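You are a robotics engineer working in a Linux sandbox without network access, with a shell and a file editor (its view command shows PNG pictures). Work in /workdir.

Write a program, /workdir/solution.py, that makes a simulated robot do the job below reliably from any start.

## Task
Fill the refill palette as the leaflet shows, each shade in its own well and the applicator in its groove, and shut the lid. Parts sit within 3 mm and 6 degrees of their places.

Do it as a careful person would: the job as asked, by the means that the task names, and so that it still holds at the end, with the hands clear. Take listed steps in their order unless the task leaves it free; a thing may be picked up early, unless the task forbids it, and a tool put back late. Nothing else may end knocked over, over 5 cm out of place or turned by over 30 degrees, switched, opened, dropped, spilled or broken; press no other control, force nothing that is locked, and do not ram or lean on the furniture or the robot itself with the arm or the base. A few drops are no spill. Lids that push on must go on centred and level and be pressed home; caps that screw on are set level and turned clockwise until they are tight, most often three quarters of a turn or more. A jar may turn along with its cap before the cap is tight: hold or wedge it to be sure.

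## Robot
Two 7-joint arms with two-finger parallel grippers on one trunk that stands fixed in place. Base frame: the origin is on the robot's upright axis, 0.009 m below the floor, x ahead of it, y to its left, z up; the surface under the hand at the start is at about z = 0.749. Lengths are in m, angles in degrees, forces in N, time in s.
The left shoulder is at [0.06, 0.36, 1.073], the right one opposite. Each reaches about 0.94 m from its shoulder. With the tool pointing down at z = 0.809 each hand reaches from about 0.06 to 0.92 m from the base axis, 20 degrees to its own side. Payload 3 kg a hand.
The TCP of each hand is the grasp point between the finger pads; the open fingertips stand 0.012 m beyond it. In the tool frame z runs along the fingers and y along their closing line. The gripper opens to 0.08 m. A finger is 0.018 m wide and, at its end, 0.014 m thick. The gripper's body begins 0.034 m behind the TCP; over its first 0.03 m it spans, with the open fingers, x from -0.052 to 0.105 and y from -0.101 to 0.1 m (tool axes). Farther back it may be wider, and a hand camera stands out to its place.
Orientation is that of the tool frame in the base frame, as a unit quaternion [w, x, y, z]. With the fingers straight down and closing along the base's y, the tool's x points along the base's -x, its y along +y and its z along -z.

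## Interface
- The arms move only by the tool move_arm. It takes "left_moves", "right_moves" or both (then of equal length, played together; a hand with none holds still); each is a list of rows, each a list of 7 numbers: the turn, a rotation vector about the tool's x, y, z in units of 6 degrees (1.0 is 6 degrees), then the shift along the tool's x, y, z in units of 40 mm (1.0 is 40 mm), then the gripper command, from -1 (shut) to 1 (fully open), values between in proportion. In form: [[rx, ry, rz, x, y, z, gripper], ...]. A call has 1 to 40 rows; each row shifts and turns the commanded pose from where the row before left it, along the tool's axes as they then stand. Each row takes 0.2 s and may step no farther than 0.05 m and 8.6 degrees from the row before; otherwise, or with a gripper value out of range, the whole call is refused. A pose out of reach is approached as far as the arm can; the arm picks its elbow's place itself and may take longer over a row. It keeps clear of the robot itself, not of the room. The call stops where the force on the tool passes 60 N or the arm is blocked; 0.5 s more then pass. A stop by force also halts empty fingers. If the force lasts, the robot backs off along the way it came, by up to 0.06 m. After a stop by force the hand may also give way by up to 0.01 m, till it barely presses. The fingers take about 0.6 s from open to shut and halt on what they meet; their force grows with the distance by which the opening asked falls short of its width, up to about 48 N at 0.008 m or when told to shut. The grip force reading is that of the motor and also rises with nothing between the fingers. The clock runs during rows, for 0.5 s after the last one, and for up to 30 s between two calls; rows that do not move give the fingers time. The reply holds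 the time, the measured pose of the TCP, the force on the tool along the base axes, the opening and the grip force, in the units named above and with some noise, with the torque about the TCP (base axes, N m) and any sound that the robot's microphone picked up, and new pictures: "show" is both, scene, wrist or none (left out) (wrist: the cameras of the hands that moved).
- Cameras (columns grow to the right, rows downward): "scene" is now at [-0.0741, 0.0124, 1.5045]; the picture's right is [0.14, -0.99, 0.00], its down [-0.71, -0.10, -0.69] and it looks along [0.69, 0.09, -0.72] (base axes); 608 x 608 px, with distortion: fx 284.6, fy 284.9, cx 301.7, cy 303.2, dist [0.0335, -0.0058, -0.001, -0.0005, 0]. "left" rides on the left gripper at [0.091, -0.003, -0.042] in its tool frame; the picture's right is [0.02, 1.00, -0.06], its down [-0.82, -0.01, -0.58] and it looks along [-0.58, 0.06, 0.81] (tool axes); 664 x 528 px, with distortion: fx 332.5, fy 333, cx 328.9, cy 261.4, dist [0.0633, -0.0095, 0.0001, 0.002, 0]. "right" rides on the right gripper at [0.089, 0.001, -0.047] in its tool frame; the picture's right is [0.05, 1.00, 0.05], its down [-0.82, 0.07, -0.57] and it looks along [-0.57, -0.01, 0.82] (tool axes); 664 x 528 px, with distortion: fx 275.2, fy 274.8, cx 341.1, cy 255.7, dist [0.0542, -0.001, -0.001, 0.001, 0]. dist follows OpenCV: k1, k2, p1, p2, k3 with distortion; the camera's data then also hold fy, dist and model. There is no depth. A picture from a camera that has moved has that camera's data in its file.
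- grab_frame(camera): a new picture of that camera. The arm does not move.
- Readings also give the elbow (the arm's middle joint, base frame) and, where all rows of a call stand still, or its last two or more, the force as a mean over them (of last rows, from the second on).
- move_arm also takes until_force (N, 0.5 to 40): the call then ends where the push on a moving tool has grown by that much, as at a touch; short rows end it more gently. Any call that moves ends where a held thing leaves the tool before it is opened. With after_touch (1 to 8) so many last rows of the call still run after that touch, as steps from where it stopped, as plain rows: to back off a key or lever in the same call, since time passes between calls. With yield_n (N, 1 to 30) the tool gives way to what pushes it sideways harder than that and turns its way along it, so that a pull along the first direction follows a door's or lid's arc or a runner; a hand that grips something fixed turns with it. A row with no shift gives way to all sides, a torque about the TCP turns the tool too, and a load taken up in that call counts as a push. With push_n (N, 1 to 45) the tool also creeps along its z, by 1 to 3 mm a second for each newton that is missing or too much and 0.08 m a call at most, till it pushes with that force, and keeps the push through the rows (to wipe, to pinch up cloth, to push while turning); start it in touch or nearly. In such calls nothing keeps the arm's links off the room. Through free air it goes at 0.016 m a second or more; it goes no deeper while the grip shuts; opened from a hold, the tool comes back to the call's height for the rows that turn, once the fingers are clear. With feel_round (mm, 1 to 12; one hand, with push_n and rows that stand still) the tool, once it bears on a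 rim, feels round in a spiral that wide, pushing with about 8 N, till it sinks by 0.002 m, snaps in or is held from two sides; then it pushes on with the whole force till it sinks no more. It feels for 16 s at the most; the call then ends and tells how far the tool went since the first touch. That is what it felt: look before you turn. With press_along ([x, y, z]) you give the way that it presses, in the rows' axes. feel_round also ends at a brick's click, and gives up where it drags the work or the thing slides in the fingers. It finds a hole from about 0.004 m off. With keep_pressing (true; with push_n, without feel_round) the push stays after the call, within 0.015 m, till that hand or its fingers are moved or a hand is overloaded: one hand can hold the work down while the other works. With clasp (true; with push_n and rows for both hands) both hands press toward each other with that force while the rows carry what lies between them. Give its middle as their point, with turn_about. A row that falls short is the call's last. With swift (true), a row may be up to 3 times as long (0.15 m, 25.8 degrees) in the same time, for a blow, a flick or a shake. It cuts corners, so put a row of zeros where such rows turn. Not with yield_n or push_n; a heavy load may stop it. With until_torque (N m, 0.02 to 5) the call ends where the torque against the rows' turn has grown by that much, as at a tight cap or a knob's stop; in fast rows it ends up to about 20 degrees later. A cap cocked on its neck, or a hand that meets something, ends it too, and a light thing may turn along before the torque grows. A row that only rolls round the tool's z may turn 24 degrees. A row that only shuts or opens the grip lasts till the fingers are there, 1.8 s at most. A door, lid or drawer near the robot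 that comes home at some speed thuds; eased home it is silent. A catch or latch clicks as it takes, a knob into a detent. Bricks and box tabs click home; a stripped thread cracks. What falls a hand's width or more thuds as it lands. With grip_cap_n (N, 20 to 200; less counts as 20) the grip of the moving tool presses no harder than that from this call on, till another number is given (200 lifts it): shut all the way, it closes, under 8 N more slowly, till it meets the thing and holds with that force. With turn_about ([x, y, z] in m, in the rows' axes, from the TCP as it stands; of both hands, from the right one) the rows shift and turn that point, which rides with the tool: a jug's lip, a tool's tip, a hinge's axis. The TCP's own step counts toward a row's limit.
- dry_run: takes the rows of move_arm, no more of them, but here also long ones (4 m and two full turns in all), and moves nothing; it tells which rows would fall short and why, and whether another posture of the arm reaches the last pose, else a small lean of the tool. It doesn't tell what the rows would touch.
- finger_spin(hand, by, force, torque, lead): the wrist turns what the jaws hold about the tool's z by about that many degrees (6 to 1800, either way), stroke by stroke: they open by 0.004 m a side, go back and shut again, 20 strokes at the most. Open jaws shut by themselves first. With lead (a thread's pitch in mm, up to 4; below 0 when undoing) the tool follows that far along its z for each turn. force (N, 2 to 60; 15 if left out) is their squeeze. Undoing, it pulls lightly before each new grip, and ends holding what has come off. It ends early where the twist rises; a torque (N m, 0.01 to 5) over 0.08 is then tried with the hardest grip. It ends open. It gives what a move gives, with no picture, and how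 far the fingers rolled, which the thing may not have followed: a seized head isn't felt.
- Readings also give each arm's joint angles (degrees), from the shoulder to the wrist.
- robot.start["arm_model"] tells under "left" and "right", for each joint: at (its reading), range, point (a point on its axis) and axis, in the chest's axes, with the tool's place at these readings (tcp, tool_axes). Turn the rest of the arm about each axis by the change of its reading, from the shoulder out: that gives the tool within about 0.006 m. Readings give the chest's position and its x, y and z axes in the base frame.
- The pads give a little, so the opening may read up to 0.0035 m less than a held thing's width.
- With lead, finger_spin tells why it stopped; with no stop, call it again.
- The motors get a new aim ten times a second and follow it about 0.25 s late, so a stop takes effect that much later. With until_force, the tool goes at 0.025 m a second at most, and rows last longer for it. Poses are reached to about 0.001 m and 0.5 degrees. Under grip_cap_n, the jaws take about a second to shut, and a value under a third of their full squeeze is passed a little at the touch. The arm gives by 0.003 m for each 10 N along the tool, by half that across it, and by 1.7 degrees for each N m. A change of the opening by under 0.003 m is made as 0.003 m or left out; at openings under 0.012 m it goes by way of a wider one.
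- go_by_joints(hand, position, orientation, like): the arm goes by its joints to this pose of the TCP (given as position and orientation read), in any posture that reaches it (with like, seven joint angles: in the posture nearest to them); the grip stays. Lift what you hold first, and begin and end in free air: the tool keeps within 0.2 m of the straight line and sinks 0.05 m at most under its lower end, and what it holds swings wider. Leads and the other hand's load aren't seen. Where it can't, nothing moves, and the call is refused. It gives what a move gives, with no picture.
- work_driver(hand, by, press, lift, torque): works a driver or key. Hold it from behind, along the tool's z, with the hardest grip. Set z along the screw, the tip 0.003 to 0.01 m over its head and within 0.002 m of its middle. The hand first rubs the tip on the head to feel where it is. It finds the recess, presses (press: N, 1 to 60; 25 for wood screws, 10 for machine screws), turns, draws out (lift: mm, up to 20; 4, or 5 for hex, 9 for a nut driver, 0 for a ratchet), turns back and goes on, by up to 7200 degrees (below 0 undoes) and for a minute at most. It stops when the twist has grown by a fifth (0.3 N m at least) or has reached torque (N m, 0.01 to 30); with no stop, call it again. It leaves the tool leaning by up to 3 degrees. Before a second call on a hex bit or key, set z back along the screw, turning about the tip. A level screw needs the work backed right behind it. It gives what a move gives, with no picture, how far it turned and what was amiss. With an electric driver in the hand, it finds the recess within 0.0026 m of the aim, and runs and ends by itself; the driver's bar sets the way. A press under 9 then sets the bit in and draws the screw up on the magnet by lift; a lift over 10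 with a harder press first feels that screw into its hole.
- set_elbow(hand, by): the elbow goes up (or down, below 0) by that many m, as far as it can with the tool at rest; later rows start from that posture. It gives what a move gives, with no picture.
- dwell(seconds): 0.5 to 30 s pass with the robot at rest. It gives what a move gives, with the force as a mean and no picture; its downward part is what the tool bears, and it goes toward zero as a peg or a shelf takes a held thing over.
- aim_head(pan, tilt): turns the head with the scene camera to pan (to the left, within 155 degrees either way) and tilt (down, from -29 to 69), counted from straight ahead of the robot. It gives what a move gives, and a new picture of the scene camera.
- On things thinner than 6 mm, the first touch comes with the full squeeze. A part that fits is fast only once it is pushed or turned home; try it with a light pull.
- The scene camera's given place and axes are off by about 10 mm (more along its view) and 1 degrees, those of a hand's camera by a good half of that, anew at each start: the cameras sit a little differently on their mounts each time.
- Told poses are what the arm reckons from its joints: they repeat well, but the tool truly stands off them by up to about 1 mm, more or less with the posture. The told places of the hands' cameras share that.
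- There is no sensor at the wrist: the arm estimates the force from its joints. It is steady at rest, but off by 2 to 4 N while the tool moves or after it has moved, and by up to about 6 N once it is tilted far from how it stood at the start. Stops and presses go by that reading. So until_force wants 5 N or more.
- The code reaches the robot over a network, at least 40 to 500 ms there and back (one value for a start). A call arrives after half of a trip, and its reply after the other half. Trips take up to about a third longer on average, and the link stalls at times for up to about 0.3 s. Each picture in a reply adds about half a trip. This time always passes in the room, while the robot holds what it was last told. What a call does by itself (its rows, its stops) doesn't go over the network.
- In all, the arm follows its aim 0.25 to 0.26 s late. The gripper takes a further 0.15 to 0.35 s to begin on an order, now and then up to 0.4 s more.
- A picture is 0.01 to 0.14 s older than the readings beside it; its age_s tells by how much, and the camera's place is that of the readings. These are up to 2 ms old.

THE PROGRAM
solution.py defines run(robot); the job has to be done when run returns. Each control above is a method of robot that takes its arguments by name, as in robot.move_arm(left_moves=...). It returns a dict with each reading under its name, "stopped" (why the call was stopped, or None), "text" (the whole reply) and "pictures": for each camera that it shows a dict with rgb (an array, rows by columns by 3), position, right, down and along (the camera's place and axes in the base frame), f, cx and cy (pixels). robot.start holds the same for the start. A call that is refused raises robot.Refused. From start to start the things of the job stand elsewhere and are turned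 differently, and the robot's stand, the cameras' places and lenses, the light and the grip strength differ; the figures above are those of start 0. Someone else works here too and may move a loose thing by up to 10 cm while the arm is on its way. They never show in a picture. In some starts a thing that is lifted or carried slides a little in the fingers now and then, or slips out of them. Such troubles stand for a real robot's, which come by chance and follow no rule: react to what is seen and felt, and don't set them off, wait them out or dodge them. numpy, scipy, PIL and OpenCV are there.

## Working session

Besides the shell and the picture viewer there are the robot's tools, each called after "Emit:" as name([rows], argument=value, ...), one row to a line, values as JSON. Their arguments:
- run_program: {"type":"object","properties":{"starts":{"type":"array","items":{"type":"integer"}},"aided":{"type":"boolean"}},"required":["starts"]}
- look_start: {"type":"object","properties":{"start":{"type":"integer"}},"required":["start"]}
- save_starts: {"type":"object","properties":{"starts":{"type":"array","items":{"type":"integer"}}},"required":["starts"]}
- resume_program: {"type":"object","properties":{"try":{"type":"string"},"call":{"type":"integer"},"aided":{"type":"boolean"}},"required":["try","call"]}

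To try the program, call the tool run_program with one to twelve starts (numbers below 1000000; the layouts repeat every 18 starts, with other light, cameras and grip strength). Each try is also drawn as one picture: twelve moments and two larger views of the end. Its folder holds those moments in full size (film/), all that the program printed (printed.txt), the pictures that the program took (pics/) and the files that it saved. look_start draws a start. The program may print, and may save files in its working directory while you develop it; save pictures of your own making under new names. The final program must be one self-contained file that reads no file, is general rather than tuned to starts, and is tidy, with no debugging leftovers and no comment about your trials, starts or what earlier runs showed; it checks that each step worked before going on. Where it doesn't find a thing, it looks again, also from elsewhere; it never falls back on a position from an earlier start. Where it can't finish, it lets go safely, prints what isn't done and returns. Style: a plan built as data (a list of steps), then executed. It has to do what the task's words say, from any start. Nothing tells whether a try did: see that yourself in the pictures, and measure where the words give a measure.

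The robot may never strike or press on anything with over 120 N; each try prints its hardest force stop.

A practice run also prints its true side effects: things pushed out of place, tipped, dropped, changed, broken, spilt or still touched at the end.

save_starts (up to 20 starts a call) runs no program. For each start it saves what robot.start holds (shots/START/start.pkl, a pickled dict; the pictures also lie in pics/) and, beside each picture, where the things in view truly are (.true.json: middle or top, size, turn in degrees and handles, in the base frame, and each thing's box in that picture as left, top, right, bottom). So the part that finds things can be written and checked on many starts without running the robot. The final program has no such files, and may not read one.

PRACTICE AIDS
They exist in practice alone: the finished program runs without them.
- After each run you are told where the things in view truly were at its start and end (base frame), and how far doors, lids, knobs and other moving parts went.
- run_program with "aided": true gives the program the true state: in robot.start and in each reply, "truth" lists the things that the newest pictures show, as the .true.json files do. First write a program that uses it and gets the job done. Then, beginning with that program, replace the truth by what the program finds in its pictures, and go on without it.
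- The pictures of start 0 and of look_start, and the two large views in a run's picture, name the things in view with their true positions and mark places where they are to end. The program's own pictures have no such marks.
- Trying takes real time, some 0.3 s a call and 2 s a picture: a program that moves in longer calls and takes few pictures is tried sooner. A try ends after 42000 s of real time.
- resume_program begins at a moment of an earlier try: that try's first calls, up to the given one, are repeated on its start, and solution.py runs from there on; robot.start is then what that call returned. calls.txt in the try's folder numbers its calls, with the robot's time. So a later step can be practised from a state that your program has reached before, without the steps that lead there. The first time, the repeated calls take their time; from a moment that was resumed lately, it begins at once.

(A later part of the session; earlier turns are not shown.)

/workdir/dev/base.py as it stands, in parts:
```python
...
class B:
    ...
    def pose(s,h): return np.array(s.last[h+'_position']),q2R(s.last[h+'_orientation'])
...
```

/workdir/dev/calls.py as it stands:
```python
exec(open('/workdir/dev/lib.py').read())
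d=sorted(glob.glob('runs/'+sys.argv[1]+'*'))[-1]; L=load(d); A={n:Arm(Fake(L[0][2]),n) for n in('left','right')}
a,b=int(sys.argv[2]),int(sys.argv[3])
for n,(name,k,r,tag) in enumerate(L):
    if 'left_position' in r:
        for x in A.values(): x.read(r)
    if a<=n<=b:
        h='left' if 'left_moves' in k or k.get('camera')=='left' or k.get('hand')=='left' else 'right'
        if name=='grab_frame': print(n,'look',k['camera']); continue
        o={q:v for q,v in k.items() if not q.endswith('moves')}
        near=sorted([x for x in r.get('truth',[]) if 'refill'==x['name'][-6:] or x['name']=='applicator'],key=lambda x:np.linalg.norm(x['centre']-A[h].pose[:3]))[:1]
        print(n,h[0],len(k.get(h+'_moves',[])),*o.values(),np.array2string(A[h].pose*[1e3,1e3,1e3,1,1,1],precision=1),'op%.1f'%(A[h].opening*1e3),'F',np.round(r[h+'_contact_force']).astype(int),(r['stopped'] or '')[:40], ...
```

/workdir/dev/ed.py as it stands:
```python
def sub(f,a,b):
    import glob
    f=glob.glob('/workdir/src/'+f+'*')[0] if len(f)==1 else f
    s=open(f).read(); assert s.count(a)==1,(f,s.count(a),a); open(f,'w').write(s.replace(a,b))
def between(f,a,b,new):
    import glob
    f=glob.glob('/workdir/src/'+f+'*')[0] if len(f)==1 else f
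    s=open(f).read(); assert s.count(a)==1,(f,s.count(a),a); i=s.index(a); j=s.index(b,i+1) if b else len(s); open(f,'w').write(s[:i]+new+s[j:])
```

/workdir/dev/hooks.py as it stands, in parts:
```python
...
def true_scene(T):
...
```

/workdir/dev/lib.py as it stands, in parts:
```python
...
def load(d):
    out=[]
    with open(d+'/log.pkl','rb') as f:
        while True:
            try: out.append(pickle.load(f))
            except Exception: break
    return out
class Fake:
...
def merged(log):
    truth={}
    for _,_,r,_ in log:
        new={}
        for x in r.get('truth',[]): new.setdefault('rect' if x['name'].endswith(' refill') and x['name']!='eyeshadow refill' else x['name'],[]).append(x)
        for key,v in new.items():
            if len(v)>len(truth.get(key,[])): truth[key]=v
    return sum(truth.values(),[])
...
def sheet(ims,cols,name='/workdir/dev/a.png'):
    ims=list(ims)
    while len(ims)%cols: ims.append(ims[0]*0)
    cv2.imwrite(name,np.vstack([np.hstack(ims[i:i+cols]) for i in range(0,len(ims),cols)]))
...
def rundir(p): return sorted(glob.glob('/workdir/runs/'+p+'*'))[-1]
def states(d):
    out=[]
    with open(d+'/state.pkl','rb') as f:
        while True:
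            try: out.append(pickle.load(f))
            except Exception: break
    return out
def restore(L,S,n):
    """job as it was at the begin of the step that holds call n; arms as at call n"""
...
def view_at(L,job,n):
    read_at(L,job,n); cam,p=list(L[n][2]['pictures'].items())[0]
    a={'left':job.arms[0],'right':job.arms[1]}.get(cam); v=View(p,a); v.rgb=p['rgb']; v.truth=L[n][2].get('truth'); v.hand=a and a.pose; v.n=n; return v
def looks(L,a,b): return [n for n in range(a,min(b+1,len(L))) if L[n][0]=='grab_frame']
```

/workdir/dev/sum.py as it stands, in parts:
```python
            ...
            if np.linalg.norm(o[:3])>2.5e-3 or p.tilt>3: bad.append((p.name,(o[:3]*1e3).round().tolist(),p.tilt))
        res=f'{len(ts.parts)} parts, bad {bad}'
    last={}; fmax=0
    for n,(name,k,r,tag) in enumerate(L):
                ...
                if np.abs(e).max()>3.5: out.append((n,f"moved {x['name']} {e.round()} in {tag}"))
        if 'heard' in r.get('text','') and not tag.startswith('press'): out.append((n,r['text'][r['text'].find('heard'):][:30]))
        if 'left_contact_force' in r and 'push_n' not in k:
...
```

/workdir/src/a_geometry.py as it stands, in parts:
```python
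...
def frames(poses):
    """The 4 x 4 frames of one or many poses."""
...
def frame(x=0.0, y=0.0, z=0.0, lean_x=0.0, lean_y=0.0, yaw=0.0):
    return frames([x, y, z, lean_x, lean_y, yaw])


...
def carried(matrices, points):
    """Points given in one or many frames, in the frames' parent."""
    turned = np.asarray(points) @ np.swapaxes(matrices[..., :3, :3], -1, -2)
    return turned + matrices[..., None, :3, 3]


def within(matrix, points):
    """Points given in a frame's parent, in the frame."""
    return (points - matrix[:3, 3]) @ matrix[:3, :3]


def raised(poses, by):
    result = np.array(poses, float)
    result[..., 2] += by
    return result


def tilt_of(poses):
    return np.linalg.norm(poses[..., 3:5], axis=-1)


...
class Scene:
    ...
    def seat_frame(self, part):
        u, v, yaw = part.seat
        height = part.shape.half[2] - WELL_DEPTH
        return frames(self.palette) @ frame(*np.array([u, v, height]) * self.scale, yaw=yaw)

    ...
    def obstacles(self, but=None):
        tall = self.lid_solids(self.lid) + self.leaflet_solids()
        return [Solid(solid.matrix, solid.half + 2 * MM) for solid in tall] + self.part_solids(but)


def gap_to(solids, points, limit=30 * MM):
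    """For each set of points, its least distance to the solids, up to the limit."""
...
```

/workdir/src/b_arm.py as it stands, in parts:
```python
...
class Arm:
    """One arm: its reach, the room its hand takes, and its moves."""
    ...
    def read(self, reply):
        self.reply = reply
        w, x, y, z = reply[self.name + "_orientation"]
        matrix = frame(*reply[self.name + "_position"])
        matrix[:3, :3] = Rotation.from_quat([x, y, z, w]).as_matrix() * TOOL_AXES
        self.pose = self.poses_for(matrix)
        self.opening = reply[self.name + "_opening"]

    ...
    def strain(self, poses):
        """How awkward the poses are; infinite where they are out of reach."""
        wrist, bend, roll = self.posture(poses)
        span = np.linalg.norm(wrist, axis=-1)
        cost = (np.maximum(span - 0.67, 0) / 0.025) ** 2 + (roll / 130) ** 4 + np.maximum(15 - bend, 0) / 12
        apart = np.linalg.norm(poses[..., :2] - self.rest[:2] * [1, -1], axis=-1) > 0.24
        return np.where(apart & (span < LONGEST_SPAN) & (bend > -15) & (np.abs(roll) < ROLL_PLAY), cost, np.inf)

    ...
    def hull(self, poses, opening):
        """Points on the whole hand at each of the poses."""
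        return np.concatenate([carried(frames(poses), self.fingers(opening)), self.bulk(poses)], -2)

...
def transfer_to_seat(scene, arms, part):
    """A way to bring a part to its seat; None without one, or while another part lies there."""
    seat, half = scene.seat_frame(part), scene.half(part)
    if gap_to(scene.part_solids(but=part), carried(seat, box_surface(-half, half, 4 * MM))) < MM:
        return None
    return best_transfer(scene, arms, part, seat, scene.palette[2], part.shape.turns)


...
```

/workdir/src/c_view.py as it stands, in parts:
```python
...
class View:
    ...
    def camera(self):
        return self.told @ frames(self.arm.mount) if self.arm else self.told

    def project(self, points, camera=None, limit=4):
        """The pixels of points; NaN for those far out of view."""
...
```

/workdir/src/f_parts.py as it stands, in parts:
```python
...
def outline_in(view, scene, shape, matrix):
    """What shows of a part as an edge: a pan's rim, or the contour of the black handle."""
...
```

Emit:
run_program(starts=[0,1,2,3], aided=true)

```text
start 0: the program ran to its end; ended at 584 s after 282 calls; force stops 0; side effects: none; picture: runs/015_start0/film.png
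truly, at the start (base frame, m): refill palette middle [0.674, 0.0, 0.755], turned 6.0 degrees; eyeshadow refill middle [0.588, -0.184, 0.762], turned 170.0 degrees; eyeshadow refill middle [0.561, 0.355, 0.755], turned 33.0 degrees; eyeshadow refill middle [0.516, -0.183, 0.755], turned -45.0 degrees; eyeshadow refill middle [0.71, 0.136, 0.762], turned 112.0 degrees; eyeshadow refill middle [0.739, -0.205, 0.762], turned 10.0 degrees; eyeshadow refill middle [0.621, 0.27, 0.762], turned -91.0 degrees; eyeshadow refill middle [0.68, 0.22, 0.762], turned 112.0 degrees; eyeshadow refill middle [0.651, -0.256, 0.762], turned 102.0 degrees; bronzer refill middle [0.801, 0.277, 0.755], turned 18.0 degrees; blush refill middle [0.666, -0.188, 0.762], turned -101.0 degrees; highlighter refill middle [0.586, 0.177, 0.762], turned -53.0 degrees; applicator middle [0.741, -0.291, 0.761], turned 72.0 degrees; shade board middle [0.646, -0.233, 0.752], turned -101.0 degrees; shade board middle [0.653, 0.214, 0.752], turned -109.0 degrees; refill palette lid middle [0.659, 0.132, 0.8], turned to 140.0 degrees (shut 0.0, open 140.0)
truly, at the end (base frame, m): refill palette middle [0.605, -0.042, 0.755], turned -6.0 degrees; eyeshadow refill middle [0.588, -0.184, 0.762], turned 170.0 degrees; eyeshadow refill middle [0.579, 0.003, 0.761], turned 27.0 degrees; eyeshadow refill middle [0.516, -0.183, 0.755], turned -45.0 degrees; eyeshadow refill middle [0.71, 0.135, 0.762], turned 111.0 degrees; eyeshadow refill middle [0.739, -0.205, 0.762], turned 10.0 degrees; eyeshadow refill middle [0.576, -0.039, 0.761], turned -96.0 degrees; eyeshadow refill middle [0.617, -0.043, 0.761], turned 138.0 degrees; eyeshadow refill middle [0.651, -0.256, 0.762], turned 102.0 degrees; bronzer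 refill middle [0.801, 0.277, 0.755], turned 18.0 degrees; blush refill middle [0.666, -0.188, 0.762], turned -101.0 degrees; highlighter refill middle [0.586, 0.177, 0.762], turned -53.0 degrees; applicator middle [0.741, -0.291, 0.761], turned 72.0 degrees
truly, parts that move: refill palette lid turns from 0 (shut) to 140 (open) degrees: 140 at the start, 140 to 140 on the way, 140 at the end
seat eyeshadow 4: no free way for the left hand
seat eyeshadow 4: no free way for the left hand
seat eyeshadow 4: no free way for the left hand
seat eyeshadow 4: no free way for the left hand
seat eyeshadow 4: no free way for the left hand
seat eyeshadow 4: no free way for the left hand
Not done: the lid is not shut; not seated: eyeshadow 1, eyeshadow 3, eyeshadow 4, eyeshadow 5, eyeshadow 8, oblong refill 1, oblong refill 2, oblong refill 3, applicator.

start 1: the program ran to its end; ended at 813 s after 431 calls; force stops 0; side effects: none; picture: runs/015_start1/film.png
truly, at the start (base frame, m): refill palette middle [0.629, 0.086, 0.747], turned -86.0 degrees; eyeshadow refill middle [0.711, 0.332, 0.754], turned -42.0 degrees; eyeshadow refill middle [0.656, -0.144, 0.754], turned 77.0 degrees; eyeshadow refill middle [0.726, -0.14, 0.754], turned 114.0 degrees; eyeshadow refill middle [0.587, 0.295, 0.754], turned -21.0 degrees; eyeshadow refill middle [0.641, 0.355, 0.754], turned -77.0 degrees; eyeshadow refill middle [0.541, -0.161, 0.754], turned -180.0 degrees; eyeshadow refill middle [0.6, 0.385, 0.754], turned 163.0 degrees; eyeshadow refill middle [0.585, -0.199, 0.747], turned 137.0 degrees; bronzer refill middle [0.789, 0.259, 0.754], turned -71.0 degrees; blush refill middle [0.623, 0.27, 0.754], turned -98.0 degrees; highlighter refill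 middle [0.671, -0.054, 0.754], turned 1.0 degrees; applicator middle [0.708, -0.193, 0.753], turned 26.0 degrees; shade board middle [0.684, 0.308, 0.744], turned -111.0 degrees; refill palette lid middle [0.762, 0.094, 0.792], turned to 140.0 degrees (shut 0.0, open 140.0); shade board middle [0.626, -0.117, 0.744], turned -96.0 degrees
truly, at the end (base frame, m): refill palette middle [0.624, 0.087, 0.747], turned -87.0 degrees; eyeshadow refill middle [0.662, 0.162, 0.753], turned -36.0 degrees; eyeshadow refill middle [0.665, 0.12, 0.753], turned 94.0 degrees; eyeshadow refill middle [0.668, 0.077, 0.753], turned 116.0 degrees; eyeshadow refill middle [0.67, 0.034, 0.753], turned -26.0 degrees; eyeshadow refill middle [0.62, 0.159, 0.753], turned -93.0 degrees; eyeshadow refill middle [0.622, 0.117, 0.753], turned -178.0 degrees; eyeshadow refill middle [0.625, 0.075, 0.753], turned 167.0 degrees; eyeshadow refill middle [0.627, 0.032, 0.753], turned 140.0 degrees; bronzer refill middle [0.578, 0.15, 0.753], turned -86.0 degrees; blush refill middle [0.581, 0.094, 0.753], turned -87.0 degrees; highlighter refill middle [0.584, 0.036, 0.753], turned 94.0 degrees; applicator middle [0.694, -0.165, 0.753], turned 25.0 degrees
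truly, parts that move: refill palette lid turns from 0 (shut) to 140 (open) degrees: 140 at the start, 140 to 140 on the way, 140 at the end
seat eyeshadow 5: it is no longer where it was
seat oblong refill 1: it is no longer where it was
seat applicator: stopped in row 4 (right hand): the held thing left the tool
seat applicator: it is no longer where it was
seat applicator: it has slipped in the fingers
seat applicator: it has slipped in the fingers
seat applicator: it is no longer where it was
seat applicator: it has slipped in the fingers
Not done: the lid is not shut; not seated: applicator.

start 2: the program ran to its end; ended at 433 s after 177 calls; force stops 0; side effects: none; picture: runs/015_start2/film.png
truly, at the start (base frame, m): refill palette middle [0.603, -0.145, 0.75], turned -99.0 degrees; eyeshadow refill middle [0.759, -0.009, 0.756], turned -73.0 degrees; eyeshadow refill middle [0.577, 0.131, 0.756], turned 97.0 degrees; eyeshadow refill middle [0.488, -0.304, 0.753], turned -11.0 degrees; eyeshadow refill middle [0.56, -0.323, 0.756], turned 66.0 degrees; eyeshadow refill middle [0.561, -0.374, 0.756], turned 122.0 degrees; eyeshadow refill middle [0.704, 0.111, 0.756], turned -123.0 degrees; eyeshadow refill middle [0.658, -0.013, 0.75], turned -56.0 degrees; eyeshadow refill middle [0.685, -0.303, 0.756], turned 55.0 degrees; bronzer refill middle [0.61, -0.318, 0.756], turned 35.0 degrees; blush refill middle [0.755, 0.077, 0.756], turned 14.0 degrees; highlighter refill middle [0.648, 0.073, 0.756], turned -171.0 degrees; applicator middle [0.734, -0.427, 0.754], turned 3.0 degrees; shade board middle [0.676, 0.072, 0.747], turned -112.0 degrees; shade board middle [0.597, -0.366, 0.747], turned -83.0 degrees; refill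 palette lid middle [0.728, -0.165, 0.792], turned to 140.0 degrees (shut 0.0, open 140.0)
truly, at the end (base frame, m): refill palette middle [0.664, -0.167, 0.75], turned -97.0 degrees; eyeshadow refill middle [0.759, -0.009, 0.756], turned -73.0 degrees; eyeshadow refill middle [0.577, 0.132, 0.756], turned 96.0 degrees; eyeshadow refill middle [0.488, -0.304, 0.753], turned -11.0 degrees; eyeshadow refill middle [0.56, -0.323, 0.756], turned 66.0 degrees; eyeshadow refill middle [0.561, -0.374, 0.756], turned 122.0 degrees; eyeshadow refill middle [0.705, 0.112, 0.756], turned -123.0 degrees; eyeshadow refill middle [0.658, -0.013, 0.75], turned -56.0 degrees; eyeshadow refill middle [0.685, -0.303, 0.756], turned 55.0 degrees; bronzer refill middle [0.61, -0.318, 0.756], turned 35.0 degrees; blush refill middle [0.755, 0.078, 0.756], turned 14.0 degrees; highlighter refill middle [0.648, 0.074, 0.756], turned -171.0 degrees; applicator middle [0.734, -0.427, 0.754], turned 3.0 degrees; shade board middle [0.597, -0.366, 0.747], turned -83.0 degrees
truly, parts that move: refill palette lid turns from 0 (shut) to 140 (open) degrees: 140 at the start, 140 to 140 on the way, 140 at the end
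read leaflet: the drawing is not to be seen
read leaflet: the drawing is not to be seen
seat eyeshadow 2: the fingers met something on their way down
seat eyeshadow 2: the fingers met something on their way down
seat eyeshadow 2: the fingers met something on their way down
seat eyeshadow 2: the fingers met something on their way down
seat eyeshadow 2: the fingers met something on their way down
seat eyeshadow 2: the fingers met something on their way down
Not done: the lid is not shut; not seated: eyeshadow 1, eyeshadow 2, eyeshadow 3, eyeshadow 4, eyeshadow 5, eyeshadow 6, eyeshadow 7, eyeshadow 8, oblong refill 1, oblong refill 2, oblong refill 3, applicator.

start 3: the program ran to its end; ended at 587 s after 338 calls; force stops 0; side effects: none; picture: runs/015_start3/film.png
truly, at the start (base frame, m): refill palette middle [0.679, 0.056, 0.754], turned -101.0 degrees; eyeshadow refill middle [0.531, -0.13, 0.754], turned 161.0 degrees; eyeshadow refill middle [0.601, -0.247, 0.761], turned 166.0 degrees; eyeshadow refill middle [0.772, 0.227, 0.761], turned 50.0 degrees; eyeshadow refill middle [0.848, 0.254, 0.761], turned 104.0 degrees; eyeshadow refill middle [0.683, 0.199, 0.754], turned 117.0 degrees; eyeshadow refill middle [0.786, -0.124, 0.754], turned 138.0 degrees; eyeshadow refill middle [0.57, -0.056, 0.754], turned -80.0 degrees; eyeshadow refill middle [0.662, 0.347, 0.761], turned -35.0 degrees; highlighter refill middle [0.707, -0.109, 0.754], turned -9.0 degrees; blush refill middle [0.739, 0.267, 0.761], turned 87.0 degrees; bronzer refill middle [0.604, 0.202, 0.754], turned -89.0 degrees; applicator middle [0.726, -0.215, 0.76], turned -117.0 degrees; shade board middle [0.674, -0.198, 0.752], turned -96.0 degrees; shade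 board middle [0.752, 0.277, 0.752], turned -107.0 degrees
truly, at the end (base frame, m): refill palette middle [0.674, 0.056, 0.754], turned -99.0 degrees; eyeshadow refill middle [0.724, 0.117, 0.76], turned -177.0 degrees; eyeshadow refill middle [0.717, 0.078, 0.76], turned 156.0 degrees; eyeshadow refill middle [0.711, 0.038, 0.76], turned 41.0 degrees; eyeshadow refill middle [0.704, -0.001, 0.76], turned 95.0 degrees; eyeshadow refill middle [0.685, 0.123, 0.76], turned 125.0 degrees; eyeshadow refill middle [0.678, 0.084, 0.76], turned 148.0 degrees; eyeshadow refill middle [0.672, 0.045, 0.76], turned -90.0 degrees; eyeshadow refill middle [0.665, 0.006, 0.76], turned -43.0 degrees; highlighter refill middle [0.644, 0.123, 0.76], turned 81.0 degrees; blush refill middle [0.636, 0.071, 0.76], turned 80.0 degrees; bronzer refill middle [0.628, 0.019, 0.76], turned -100.0 degrees; applicator middle [0.726, -0.215, 0.76], turned -117.0 degrees
truly, parts that move: refill palette lid turns from 0 (shut) to 140 (open) degrees: 140 at the start, 140 to 140 on the way, 140 at the end
find things: the leaflet is not to be seen
seat eyeshadow 6: eyeshadow 6 does not lie flat in its seat
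seat oblong refill 3: oblong refill 3 does not lie flat in its seat
seat oblong refill 3: there is no room to take it
seat oblong refill 3: there is no room to take it
seat oblong refill 3: there is no room to take it
seat oblong refill 3: there is no room to take it
seat oblong refill 3: there is no room to take it
Not done: the lid is not shut; not seated: oblong refill 3, applicator.
```

```bash
cd /workdir && N=22 python dev/sum.py 015
```

```text
== 015_start0 283 calls 12 parts, bad [('eyesh0', [71.0, -185.0, 1.0], 0), ('eyesh2', [-86.0, -192.0, -6.0], 0), ('eyesh3', [31.0, 145.0, 1.0], 0), ('eyesh4', [223.0, -148.0, 1.0], 0), ('eyesh7', [14.0, -208.0, 1.0], 0), ('bronz0', [227.0, 380.0, -6.0], 0), ('blush1', [85.0, -96.0, 1.0], 0), ('highl2', [-89.0, 258.0, 1.0], 0), ('appli0', [-233.0, -77.0, 1.0], 0)] NO CLICK
   20 moved refill palette [-52. -32.  -9.] in calibrate hand left
   21 moved refill palette [-17. -10.  -3.] in calibrate hand left
   83 track True 0.78 [ 2. -1.2 0.8 0.3]
   130 held [1.4 0.1] 1.00 [ 1.2 -2.5 0.7 0. -0.3]
   149 FAILED seat eyeshadow 4
   175 FAILED seat eyeshadow 4
   200 FAILED seat eyeshadow 4
   223 FAILED seat eyeshadow 4
   250 FAILED seat eyeshadow 4
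   274 FAILED seat eyeshadow 4
== 015_start1 432 calls 12 parts, bad [('appli0', [57.0, -170.0, 1.0], 0)] NO CLICK
   88 FAILED seat eyeshadow 5
   107 track True 0.77 [-2.1 0.5 0.7 0.5]
   110 touch seat eyeshadow 5 [-0.2 -0. 4.2]
   178 held [2.9 0. ] 0.85 [3.1 1.1 0.1 0. 0.5]
   198 held [2.3 0.1] 1.00 [2.1 1.7 0.5 0. 0.5]
   198 track True 0.88 [-2.2 0.6 0.7 0.2]
   236 touch seat eyeshadow 8 [0.4 0.6 3.5]
   277 FAILED seat oblong refill 1
   336 FAILED seat applicator
   345 measure [ 690.7 -165.7 5.8 0. 0. 116.6] 0.95 [-3.3 0.3 -5.6 -0.4 0. ]
   348 shift applicator 3.94 0.58 0.25
   348 FAILED seat applicator
   364 held [0.7 0.2] 0.24 [-1.2 0.5 -0.1 0.2 1.5]
   364 FAILED seat applicator
   389 held [3.6 0.1] 0.24 [-3.7 -0. 0.2 1. -0.5]
   389 FAILED seat applicator
   402 measure [ 691. -165.6 5.9 0. 0. 115.2] 0.93 [-4. -0.6 -5.6 0.2 0. ]
   405 shift applicator 4.45 0.66 0.27
   405 FAILED seat applicator
   424 held [-1.4 0.1] 0.24 [ 0.4 -0.6 0.5 0.3 0.8]
   424 FAILED seat applicator
== 015_start2 178 calls 12 parts, bad [('eyesh0', [-99.0, 35.0, 0.0], 0), ('eyesh1', [-257.0, -163.0, 0.0], 0), ('eyesh2', [146.0, -198.0, -3.0], 19), ('eyesh3', [116.0, -125.0, 0.0], 0), ('eyesh4', [287.0, -77.0, 0.0], 0), ('eyesh5', [-253.0, 7.0, 0.0], 0), ('eyesh6', [-164.0, -25.0, -6.0], 0), ('eyesh7', [81.0, 37.0, 0.0], 0), ('bronz0', [219.0, 5.0, 0.0], 0), ('blush1', [-246.0, 101.0, 0.0], 0), ('highl2', [-282.0, -5.0, 0.0], 0), ('appli0', [101.0, -169.0, -1.0], 7)] NO CLICK
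   21 moved refill palette [ 61. -22.   2.] in calibrate hand left
   44 FAILED read leaflet
   52 FAILED read leaflet
   82 measure [576.3 130.6 12.2 0. 0. 0. ] 1.00 [ -0.7 -0.4 -10.4 0. 0. ]
   86 touch seat eyeshadow 2 [0.7 0.2 8.2]
   86 FAILED seat eyeshadow 2
   101 measure [577. 130.4 12.1 0. 0. -0. ] 1.00 [ -0. -0.6 -10.5 0. 0. ]
   105 touch seat eyeshadow 2 [0.5 0.5 8.1]
   105 FAILED seat eyeshadow 2
   117 measure [576.7 130.7 12.1 0. 0. 0. ] 1.00 [ -0.3 -0.3 -10.5 0. 0. ]
   121 touch seat eyeshadow 2 [0.6 0.4 8.2]
   121 FAILED seat eyeshadow 2
   134 measure [577. 130.6 12.3 0. 0. 0. ] 1.00 [ -0. -0.4 -10.3 0. 0. ]
   140 touch seat eyeshadow 2 [0.2 0.5 7.7]
   140 FAILED seat eyeshadow 2
   153 measure [577.6 130.9 12.2 0. 0. -0. ] 1.00 [ 0.6 -1.1 -10.4 0. 0. ]
   157 touch seat eyeshadow 2 [1.1 0.2 8. ]
   157 FAILED seat eyeshadow 2
   169 measure [577. 131.5 12.1 0. 0. 0. ] 1.00 [ 0. -0.5 -10.5 0. 0. ]
   173 touch seat eyeshadow 2 [-0. 0.6 8.2]
   173 FAILED seat eyeshadow 2
== 015_start3 339 calls 12 parts, bad [('appli0', [94.0, -180.0, 1.0], 0)] NO CLICK
   9 FAILED find things
   124 held [2.1 0.1] 1.00 [ 2.5 -1.4 0.5 0. 0.4]
   142 touch seat eyeshadow 5 [0.3 0.6 4.1]
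   148 held [2.1 0.2] 0.89 [ 2.3 -0.7 -0.4 0. 0.6]
   150 touch seat eyeshadow 5 [ 0.3 -0.6 4.7]
   171 touch seat eyeshadow 7 [-0.1 -0.1 3.2]
   187 touch seat eyeshadow 6 [0.2 0.8 4.2]
   204 measure [683.2 84.8 12.6 14.1 -8.7 0. ] 0.81 [ 1.2 0.8 1.5 0. 16.6]
   204 FAILED seat eyeshadow 6
   301 held [2.5 0.2] 1.00 [ 3.8 0.2 -0.9 0.4 0.5]
   301 track True 0.66 [ 0.7 2.5 0.3 -0.4]
   312 FAILED seat oblong refill 3
   336 FAILED seat oblong refill 3
   336 FAILED seat oblong refill 3
   336 FAILED seat oblong refill 3
   336 FAILED seat oblong refill 3
   336 FAILED seat oblong refill 3
```

```bash
cd /workdir && grep -E "^. (19[0-9]|20[0-5]|30[0-9]|31[0-2]) " runs/015_start3/trace.txt; cat >> dev/lib.py <<'P'
def crop(v,centre,pts=(),r=.03,size=220):
    c=v.project(np.array([centre]))[0]; k=size/(2*r*v.focal[0]/np.linalg.norm(centre-v.camera[:3,3]))
    if not np.isfinite(c).all(): return np.zeros((size,size,3),np.uint8)
    M=np.array([[k,0,size/2-k*c[0]],[0,k,size/2-k*c[1]]]); im=cv2.warpAffine(v.rgb[...,::-1],M,(size,size),flags=cv2.INTER_CUBIC)
    im=np.clip(im*(230/max(np.percentile(im,99.5),60)),0,255).astype(np.uint8)
    for P,col in zip(pts,[(0,255,0),(0,0,255),(255,255,0)]):
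        for q in (v.project(P) if P.shape[-1]==3 else P):
            if np.isfinite(q).all(): cv2.circle(im,tuple(np.rint(M@[*q,1]).astype(int)),0,col,-1)
    cv2.putText(im,str(getattr(v,'n','')),(2,10),0,.35,(0,255,255))
    return im
P
cat > dev/q.py <<'P'
exec(open('/workdir/dev/lib.py').read())
ims=[]
for d,items in ('015_start3',[(5,194,204),(10,303,312)]),('015_start1',[(4,84,88),(8,273,277),(11,341,348),(11,364,364),(11,389,389)]):
  d=rundir(d); L=load(d); S=states(d)
  for i,a,b in items:
    for n in looks(L,a,b):
        job=restore(L,S,n); v=view_at(L,job,n); ts=true_scene(merged(L[n:n+1]+L[:1])) if 0 else None
        p=job.scene.parts[i]; T=[x for x in v.truth if x['name'].endswith('refill') or x['name']=='applicator']
        ref=job.scene.seat_frame(p)[:3,3] if 'start3' in d else p.pose[:3]
        if n in(364,389): ref=v.hand[:3]
        x=min(T,key=lambda x:np.linalg.norm(x['centre']-ref)); M=frame(*x['centre'],yaw=x['yaw']+90*(i==11))
        ims.append(crop(v,M[:3,3],[carried(M,outline_in(v,job.scene,p.shape,M)[0])[::2]],.06 if i==11 else .035))
sheet(ims,6)
P
python dev/q.py
```

```text
  191 took right 1.10 [ 7.1 -7.1 45. ] -1.56
  194 held [0.5 0.1] 1.00 [1.6 0.3 1.1 0.  1.5]
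  194 track True 0.81 [0.9 0.2 0.3 0.2]
  200 track True 0.93 [ 1.1 -0.3  0.3  0.2]
  200 shift eyeshadow 6 2.02 0.49 0.26
! 204 measure [683.2  84.8  12.6  14.1  -8.7   0. ] 0.81 [ 1.2  0.8  1.5  0.  16.6]
  204 track True 0.97 [ 1.2 -0.1  0.3  0.2]
! 204 FAILED seat eyeshadow 6
  204 STEP let go cpu 52
  204 STEP seat eyeshadow 6 cpu 57
! 301 held [2.5 0.2] 1.00 [ 3.8  0.2 -0.9  0.4  0.5]
! 301 track True 0.66 [ 0.7  2.5  0.3 -0.4]
  308 track True 0.78 [ 0.7 -1.1  0.3  0. ]
  308 shift oblong refill 3 1.92 0.57 0.15
  312 measure [625.5  21.3  13.6   2.6  14.6  80.2] 1.00 [ 0.5  0.3 -0.5  0.2 -0.2]
  312 track True 0.89 [ 0.3 -0.7  0.3  0.1]
! 312 FAILED seat oblong refill 3
  312 STEP let go cpu 67
  312 STEP seat oblong refill 1 cpu 74Traceback (most recent call last):
  File "/workdir/dev/q.py", line 9, in <module>
    ref=job.scene.seat_frame(p)[:3,3] if 'start3' in d else p.pose[:3]
                                                            ~~~~~~^^^^
TypeError: 'NoneType' object is not subscriptable
```

View /workdir/dev/a.png

```text
The path /workdir/dev/a.png does not exist. Please provide a valid path.
```

```bash
cd /workdir && cat > dev/slides.py <<'P'
exec(open('/workdir/dev/lib.py').read())
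for d in sum([sorted(glob.glob('runs/'+a+'*')) for a in sys.argv[1:]],[]):
    L=load(d); A={n:Arm(Fake(L[0][2]),n) for n in('left','right')}; ref={}; first=[]
    for n,(name,k,r,tag) in enumerate(L):
        if name!='move_arm' or 'truth' not in r: continue
        h='left' if 'left_moves' in k else 'right'; a=A[h]; a.read(r)
        if k[h+'_moves'][-1][6]>-1 or not tag.startswith('se'): ref.pop(h,0); continue
        T=[x for x in r['truth'] if x['name'].endswith('refill') or x['name']=='applicator']
        if not T: continue
        x=min(T,key=lambda x:np.linalg.norm(x['centre']-a.pose[:3])); v=np.r_[within(frames(a.pose),np.array(x['centre']))*1e3,x['tilt']-tilt_of(a.pose)]
        if h not in ref: first.append(v[[0,2]].round(1).tolist())
        elif np.abs(v-ref[h])[:3].max()>1.5 or abs(v-ref[h])[3]>3: print(d[5:],n,tag,ref[h].round(1),'->',v.round(1),'op',round(a.opening*1e3,1),(r['stopped'] or '')[-30:])
        ref[h]=v
    print(d[5:],'x',[f[0] for f in first])
P
python dev/slides.py 014 015; sed -i 's/else p.pose\[:3\]/else (p.pose if p.pose is not None else p.last_place)[:3]/' dev/q.py; python dev/q.py
```

```text
014_start6 254 seat oblong refill 3 [  0.3  -0.8 -15.1 -15.1] -> [  0.3  -1.  -15.2  15.8] op 35.2 
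014_start6 x [-0.7, 1.0, 0.4, -0.6, 0.6, -1.1, -0.3, -0.8, 0.3, -0.0, -0.2, -18.5]
015_start0 x [-0.1, -1.3, -1.2, 0.8, 0.3, 1.7, 1.7, 1.4, 0.8]
015_start1 110 seat eyeshadow 5 [-0.1 -0.8 -9.6  0.1] -> [  0.1  -0.6 -11.8   0.1] op 25.2 , as far along as the tool got
015_start1 336 seat applicator [21.3 -0.5 -9.6  0.7] -> [-24.8  27.1 -26.8  -0.3] op 0.0 d pose is now the measured one
015_start1 x [0.8, 0.1, -0.4, 1.0, 0.9, -0.5, -0.7, 0.0, 0.4, 0.8, 0.9, 21.9, 21.0, 21.0, 21.5]
015_start2 x []
015_start3 150 seat eyeshadow 5 [ -0.6  -0.2 -13.4  -0.3] -> [ -0.4   0.1 -13.7   3.7] op 23.0 , as far along as the tool got
015_start3 x [-0.8, -0.3, 0.2, -0.2, 0.1, -1.2, 0.3, 0.8, -1.7, -0.7, -0.7, 0.4]
```

View /workdir/dev/a.png

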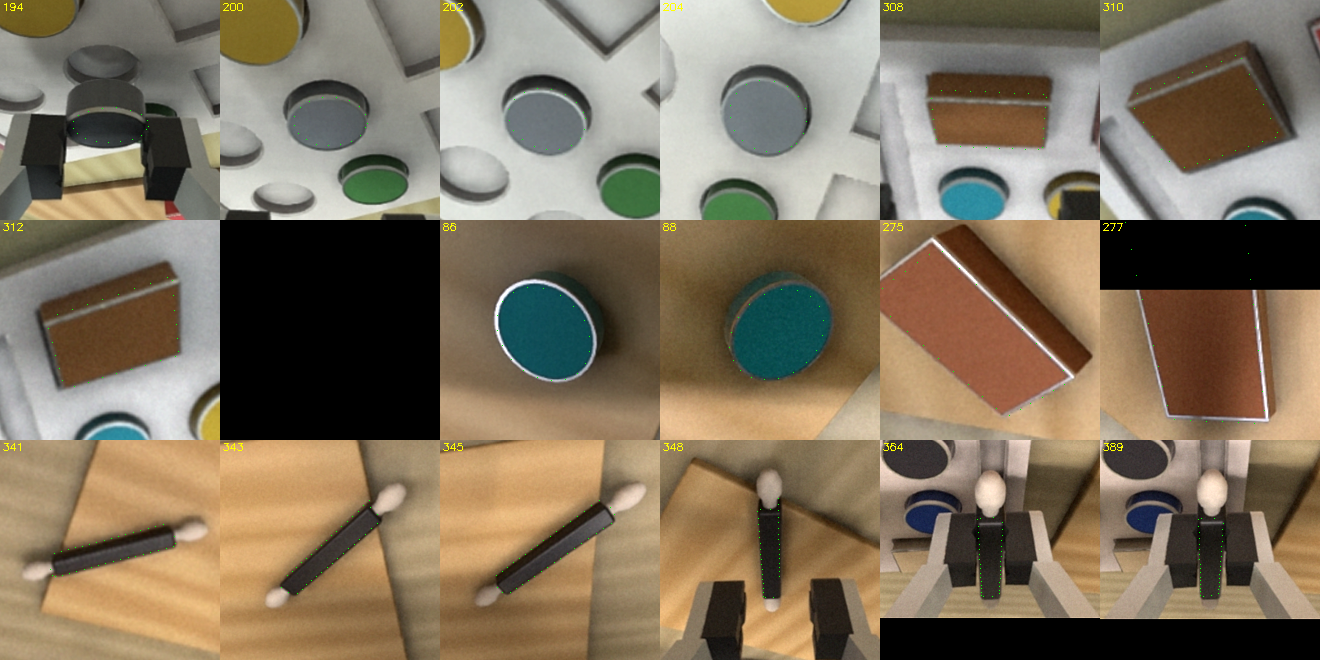

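```bash
cd /workdir && python - <<'P'
exec(open('/workdir/dev/ed.py').read())
sub('/workdir/dev/sum.py',"res=f'{len(ts.parts)} parts, bad {bad}'","res=f'{len(ts.parts)} parts, bad {bad if len(bad)<3 else len(bad)}'")
sub('/workdir/dev/sum.py',"        if 'heard' in r.get","""        PT=[x for x in r.get('truth',[]) if x['name'].endswith(' refill') or x['name']=='applicator']
        if len(PT)==12 and 'left_position' in r:
            now=np.array([[*x['centre'],x['tilt']/3e3] for x in PT])*1e3
            for i in range(12):
                if 'P' in last and i not in carriedset and np.abs(now[i]-last['P'][i]).max()>9: out.append((n,f"part {i+1} went {(now[i]-last['P'][i])[:3].round()} tilt {PT[i]['tilt']} in {tag}"))
            last['P']=now
            if not any(k.get(h+'_moves',[[0]*7])[-1][6]==-1 for h in('left','right')): carriedset=set()
        for h in 'left','right':
            if 'P' in last and k.get(h+'_moves',[[0]*7])[-1][6]==-1 and 'grip_cap_n' in k: carriedset.add(np.linalg.norm(last['P'][:,:3]-np.array(r[h+'_position'])*1e3,axis=1).argmin())
        if 'heard' in r.get""")
sub('/workdir/dev/sum.py',"last={}; fmax=0","last={}; carriedset=set()")
P
N=50 python dev/sum.py 015_start1 | grep went;  python dev/calls.py 015_start0 146 152; cat > dev/q.py <<'P'
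exec(open('/workdir/dev/lib.py').read())
d=rundir('015_start0'); L=load(d); S=states(d)
job=restore(L,S,149); sc=job.scene; p=sc.parts[3]; a=job.arms[0]
t=transfer_to_seat(sc,[a],p); print(t.cost,t.pick,t.place,sc.palette,sc.lid)
a.load,a.load_frame=p,t.held; a.aperture=0
for P in t.pick,t.place:
    ps=np.array([raised(P,h) for h in (0,.018,.036,.06,.09,.12,.15,.2,.26)])
    print((gap_to(sc.obstacles(but=p),a.hull(ps,a.opening))*1e3).round(),a.strain(ps).round(1))
P
python dev/q.py
```

```text
   123 part 9 went [-86.  12.   0.] tilt 0 in seat eyeshadow 1
146 l 10 6 [712.2 141.7 773.2 -27.1   7.3  75.1] op39.1 F [1 0 2]  ([710, 136, 762], 0) 
147 l 1 [712.6 141.8 775.7 -27.2   7.3  75.1] op39.1 F [1 1 1]  ([710, 136, 762], 0) 
148 l 1 20 [712.4 141.8 775.4 -27.1   7.3  75.1] op24.7 F [1 1 1]  ([710, 136, 762], 0) 
149 l 2 [712.2 141.6 789.3 -27.1   7.3  75.1] op24.7 F [0 0 0]  ([710, 136, 775], 0) 
150 l 4 [712.2 141.6 789.2 -27.1   7.3  75.1] op24.7 F [0 0 0]  ([711, 136, 775], 0) 
151 l 1 [712.2 141.4 793.3 -27.1   6.8  74.9] op24.7 F [0 1 1]  ([711, 136, 779], 1) 
152 l 10 6 [712.8 142.  775.6 -27.1   7.3  75.1] op24.7 F [0 0 3]  ([711, 137, 762], 0) 
14.312313354308646 [  0.714    0.1404   0.7748 -27.0459   7.2469  75.    ] [   0.6623   -0.0111    0.7774   26.1648   -9.9701 -110.8593] [ 0.6055 -0.0426  0.7618  0.      0.     -5.8593] 140.5
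[ 7.  1.  1. -3.  4. 30. 30. 30. 30.] [0.4 0.5 0.5 0.5 0.5 0.6 0.6 0.6 0.7]
[14. 28. 30. 30. 30. 30. 30. 30. 30.] [0. 0. 0. 0. 0. 0. 0. 0. 0.]
```

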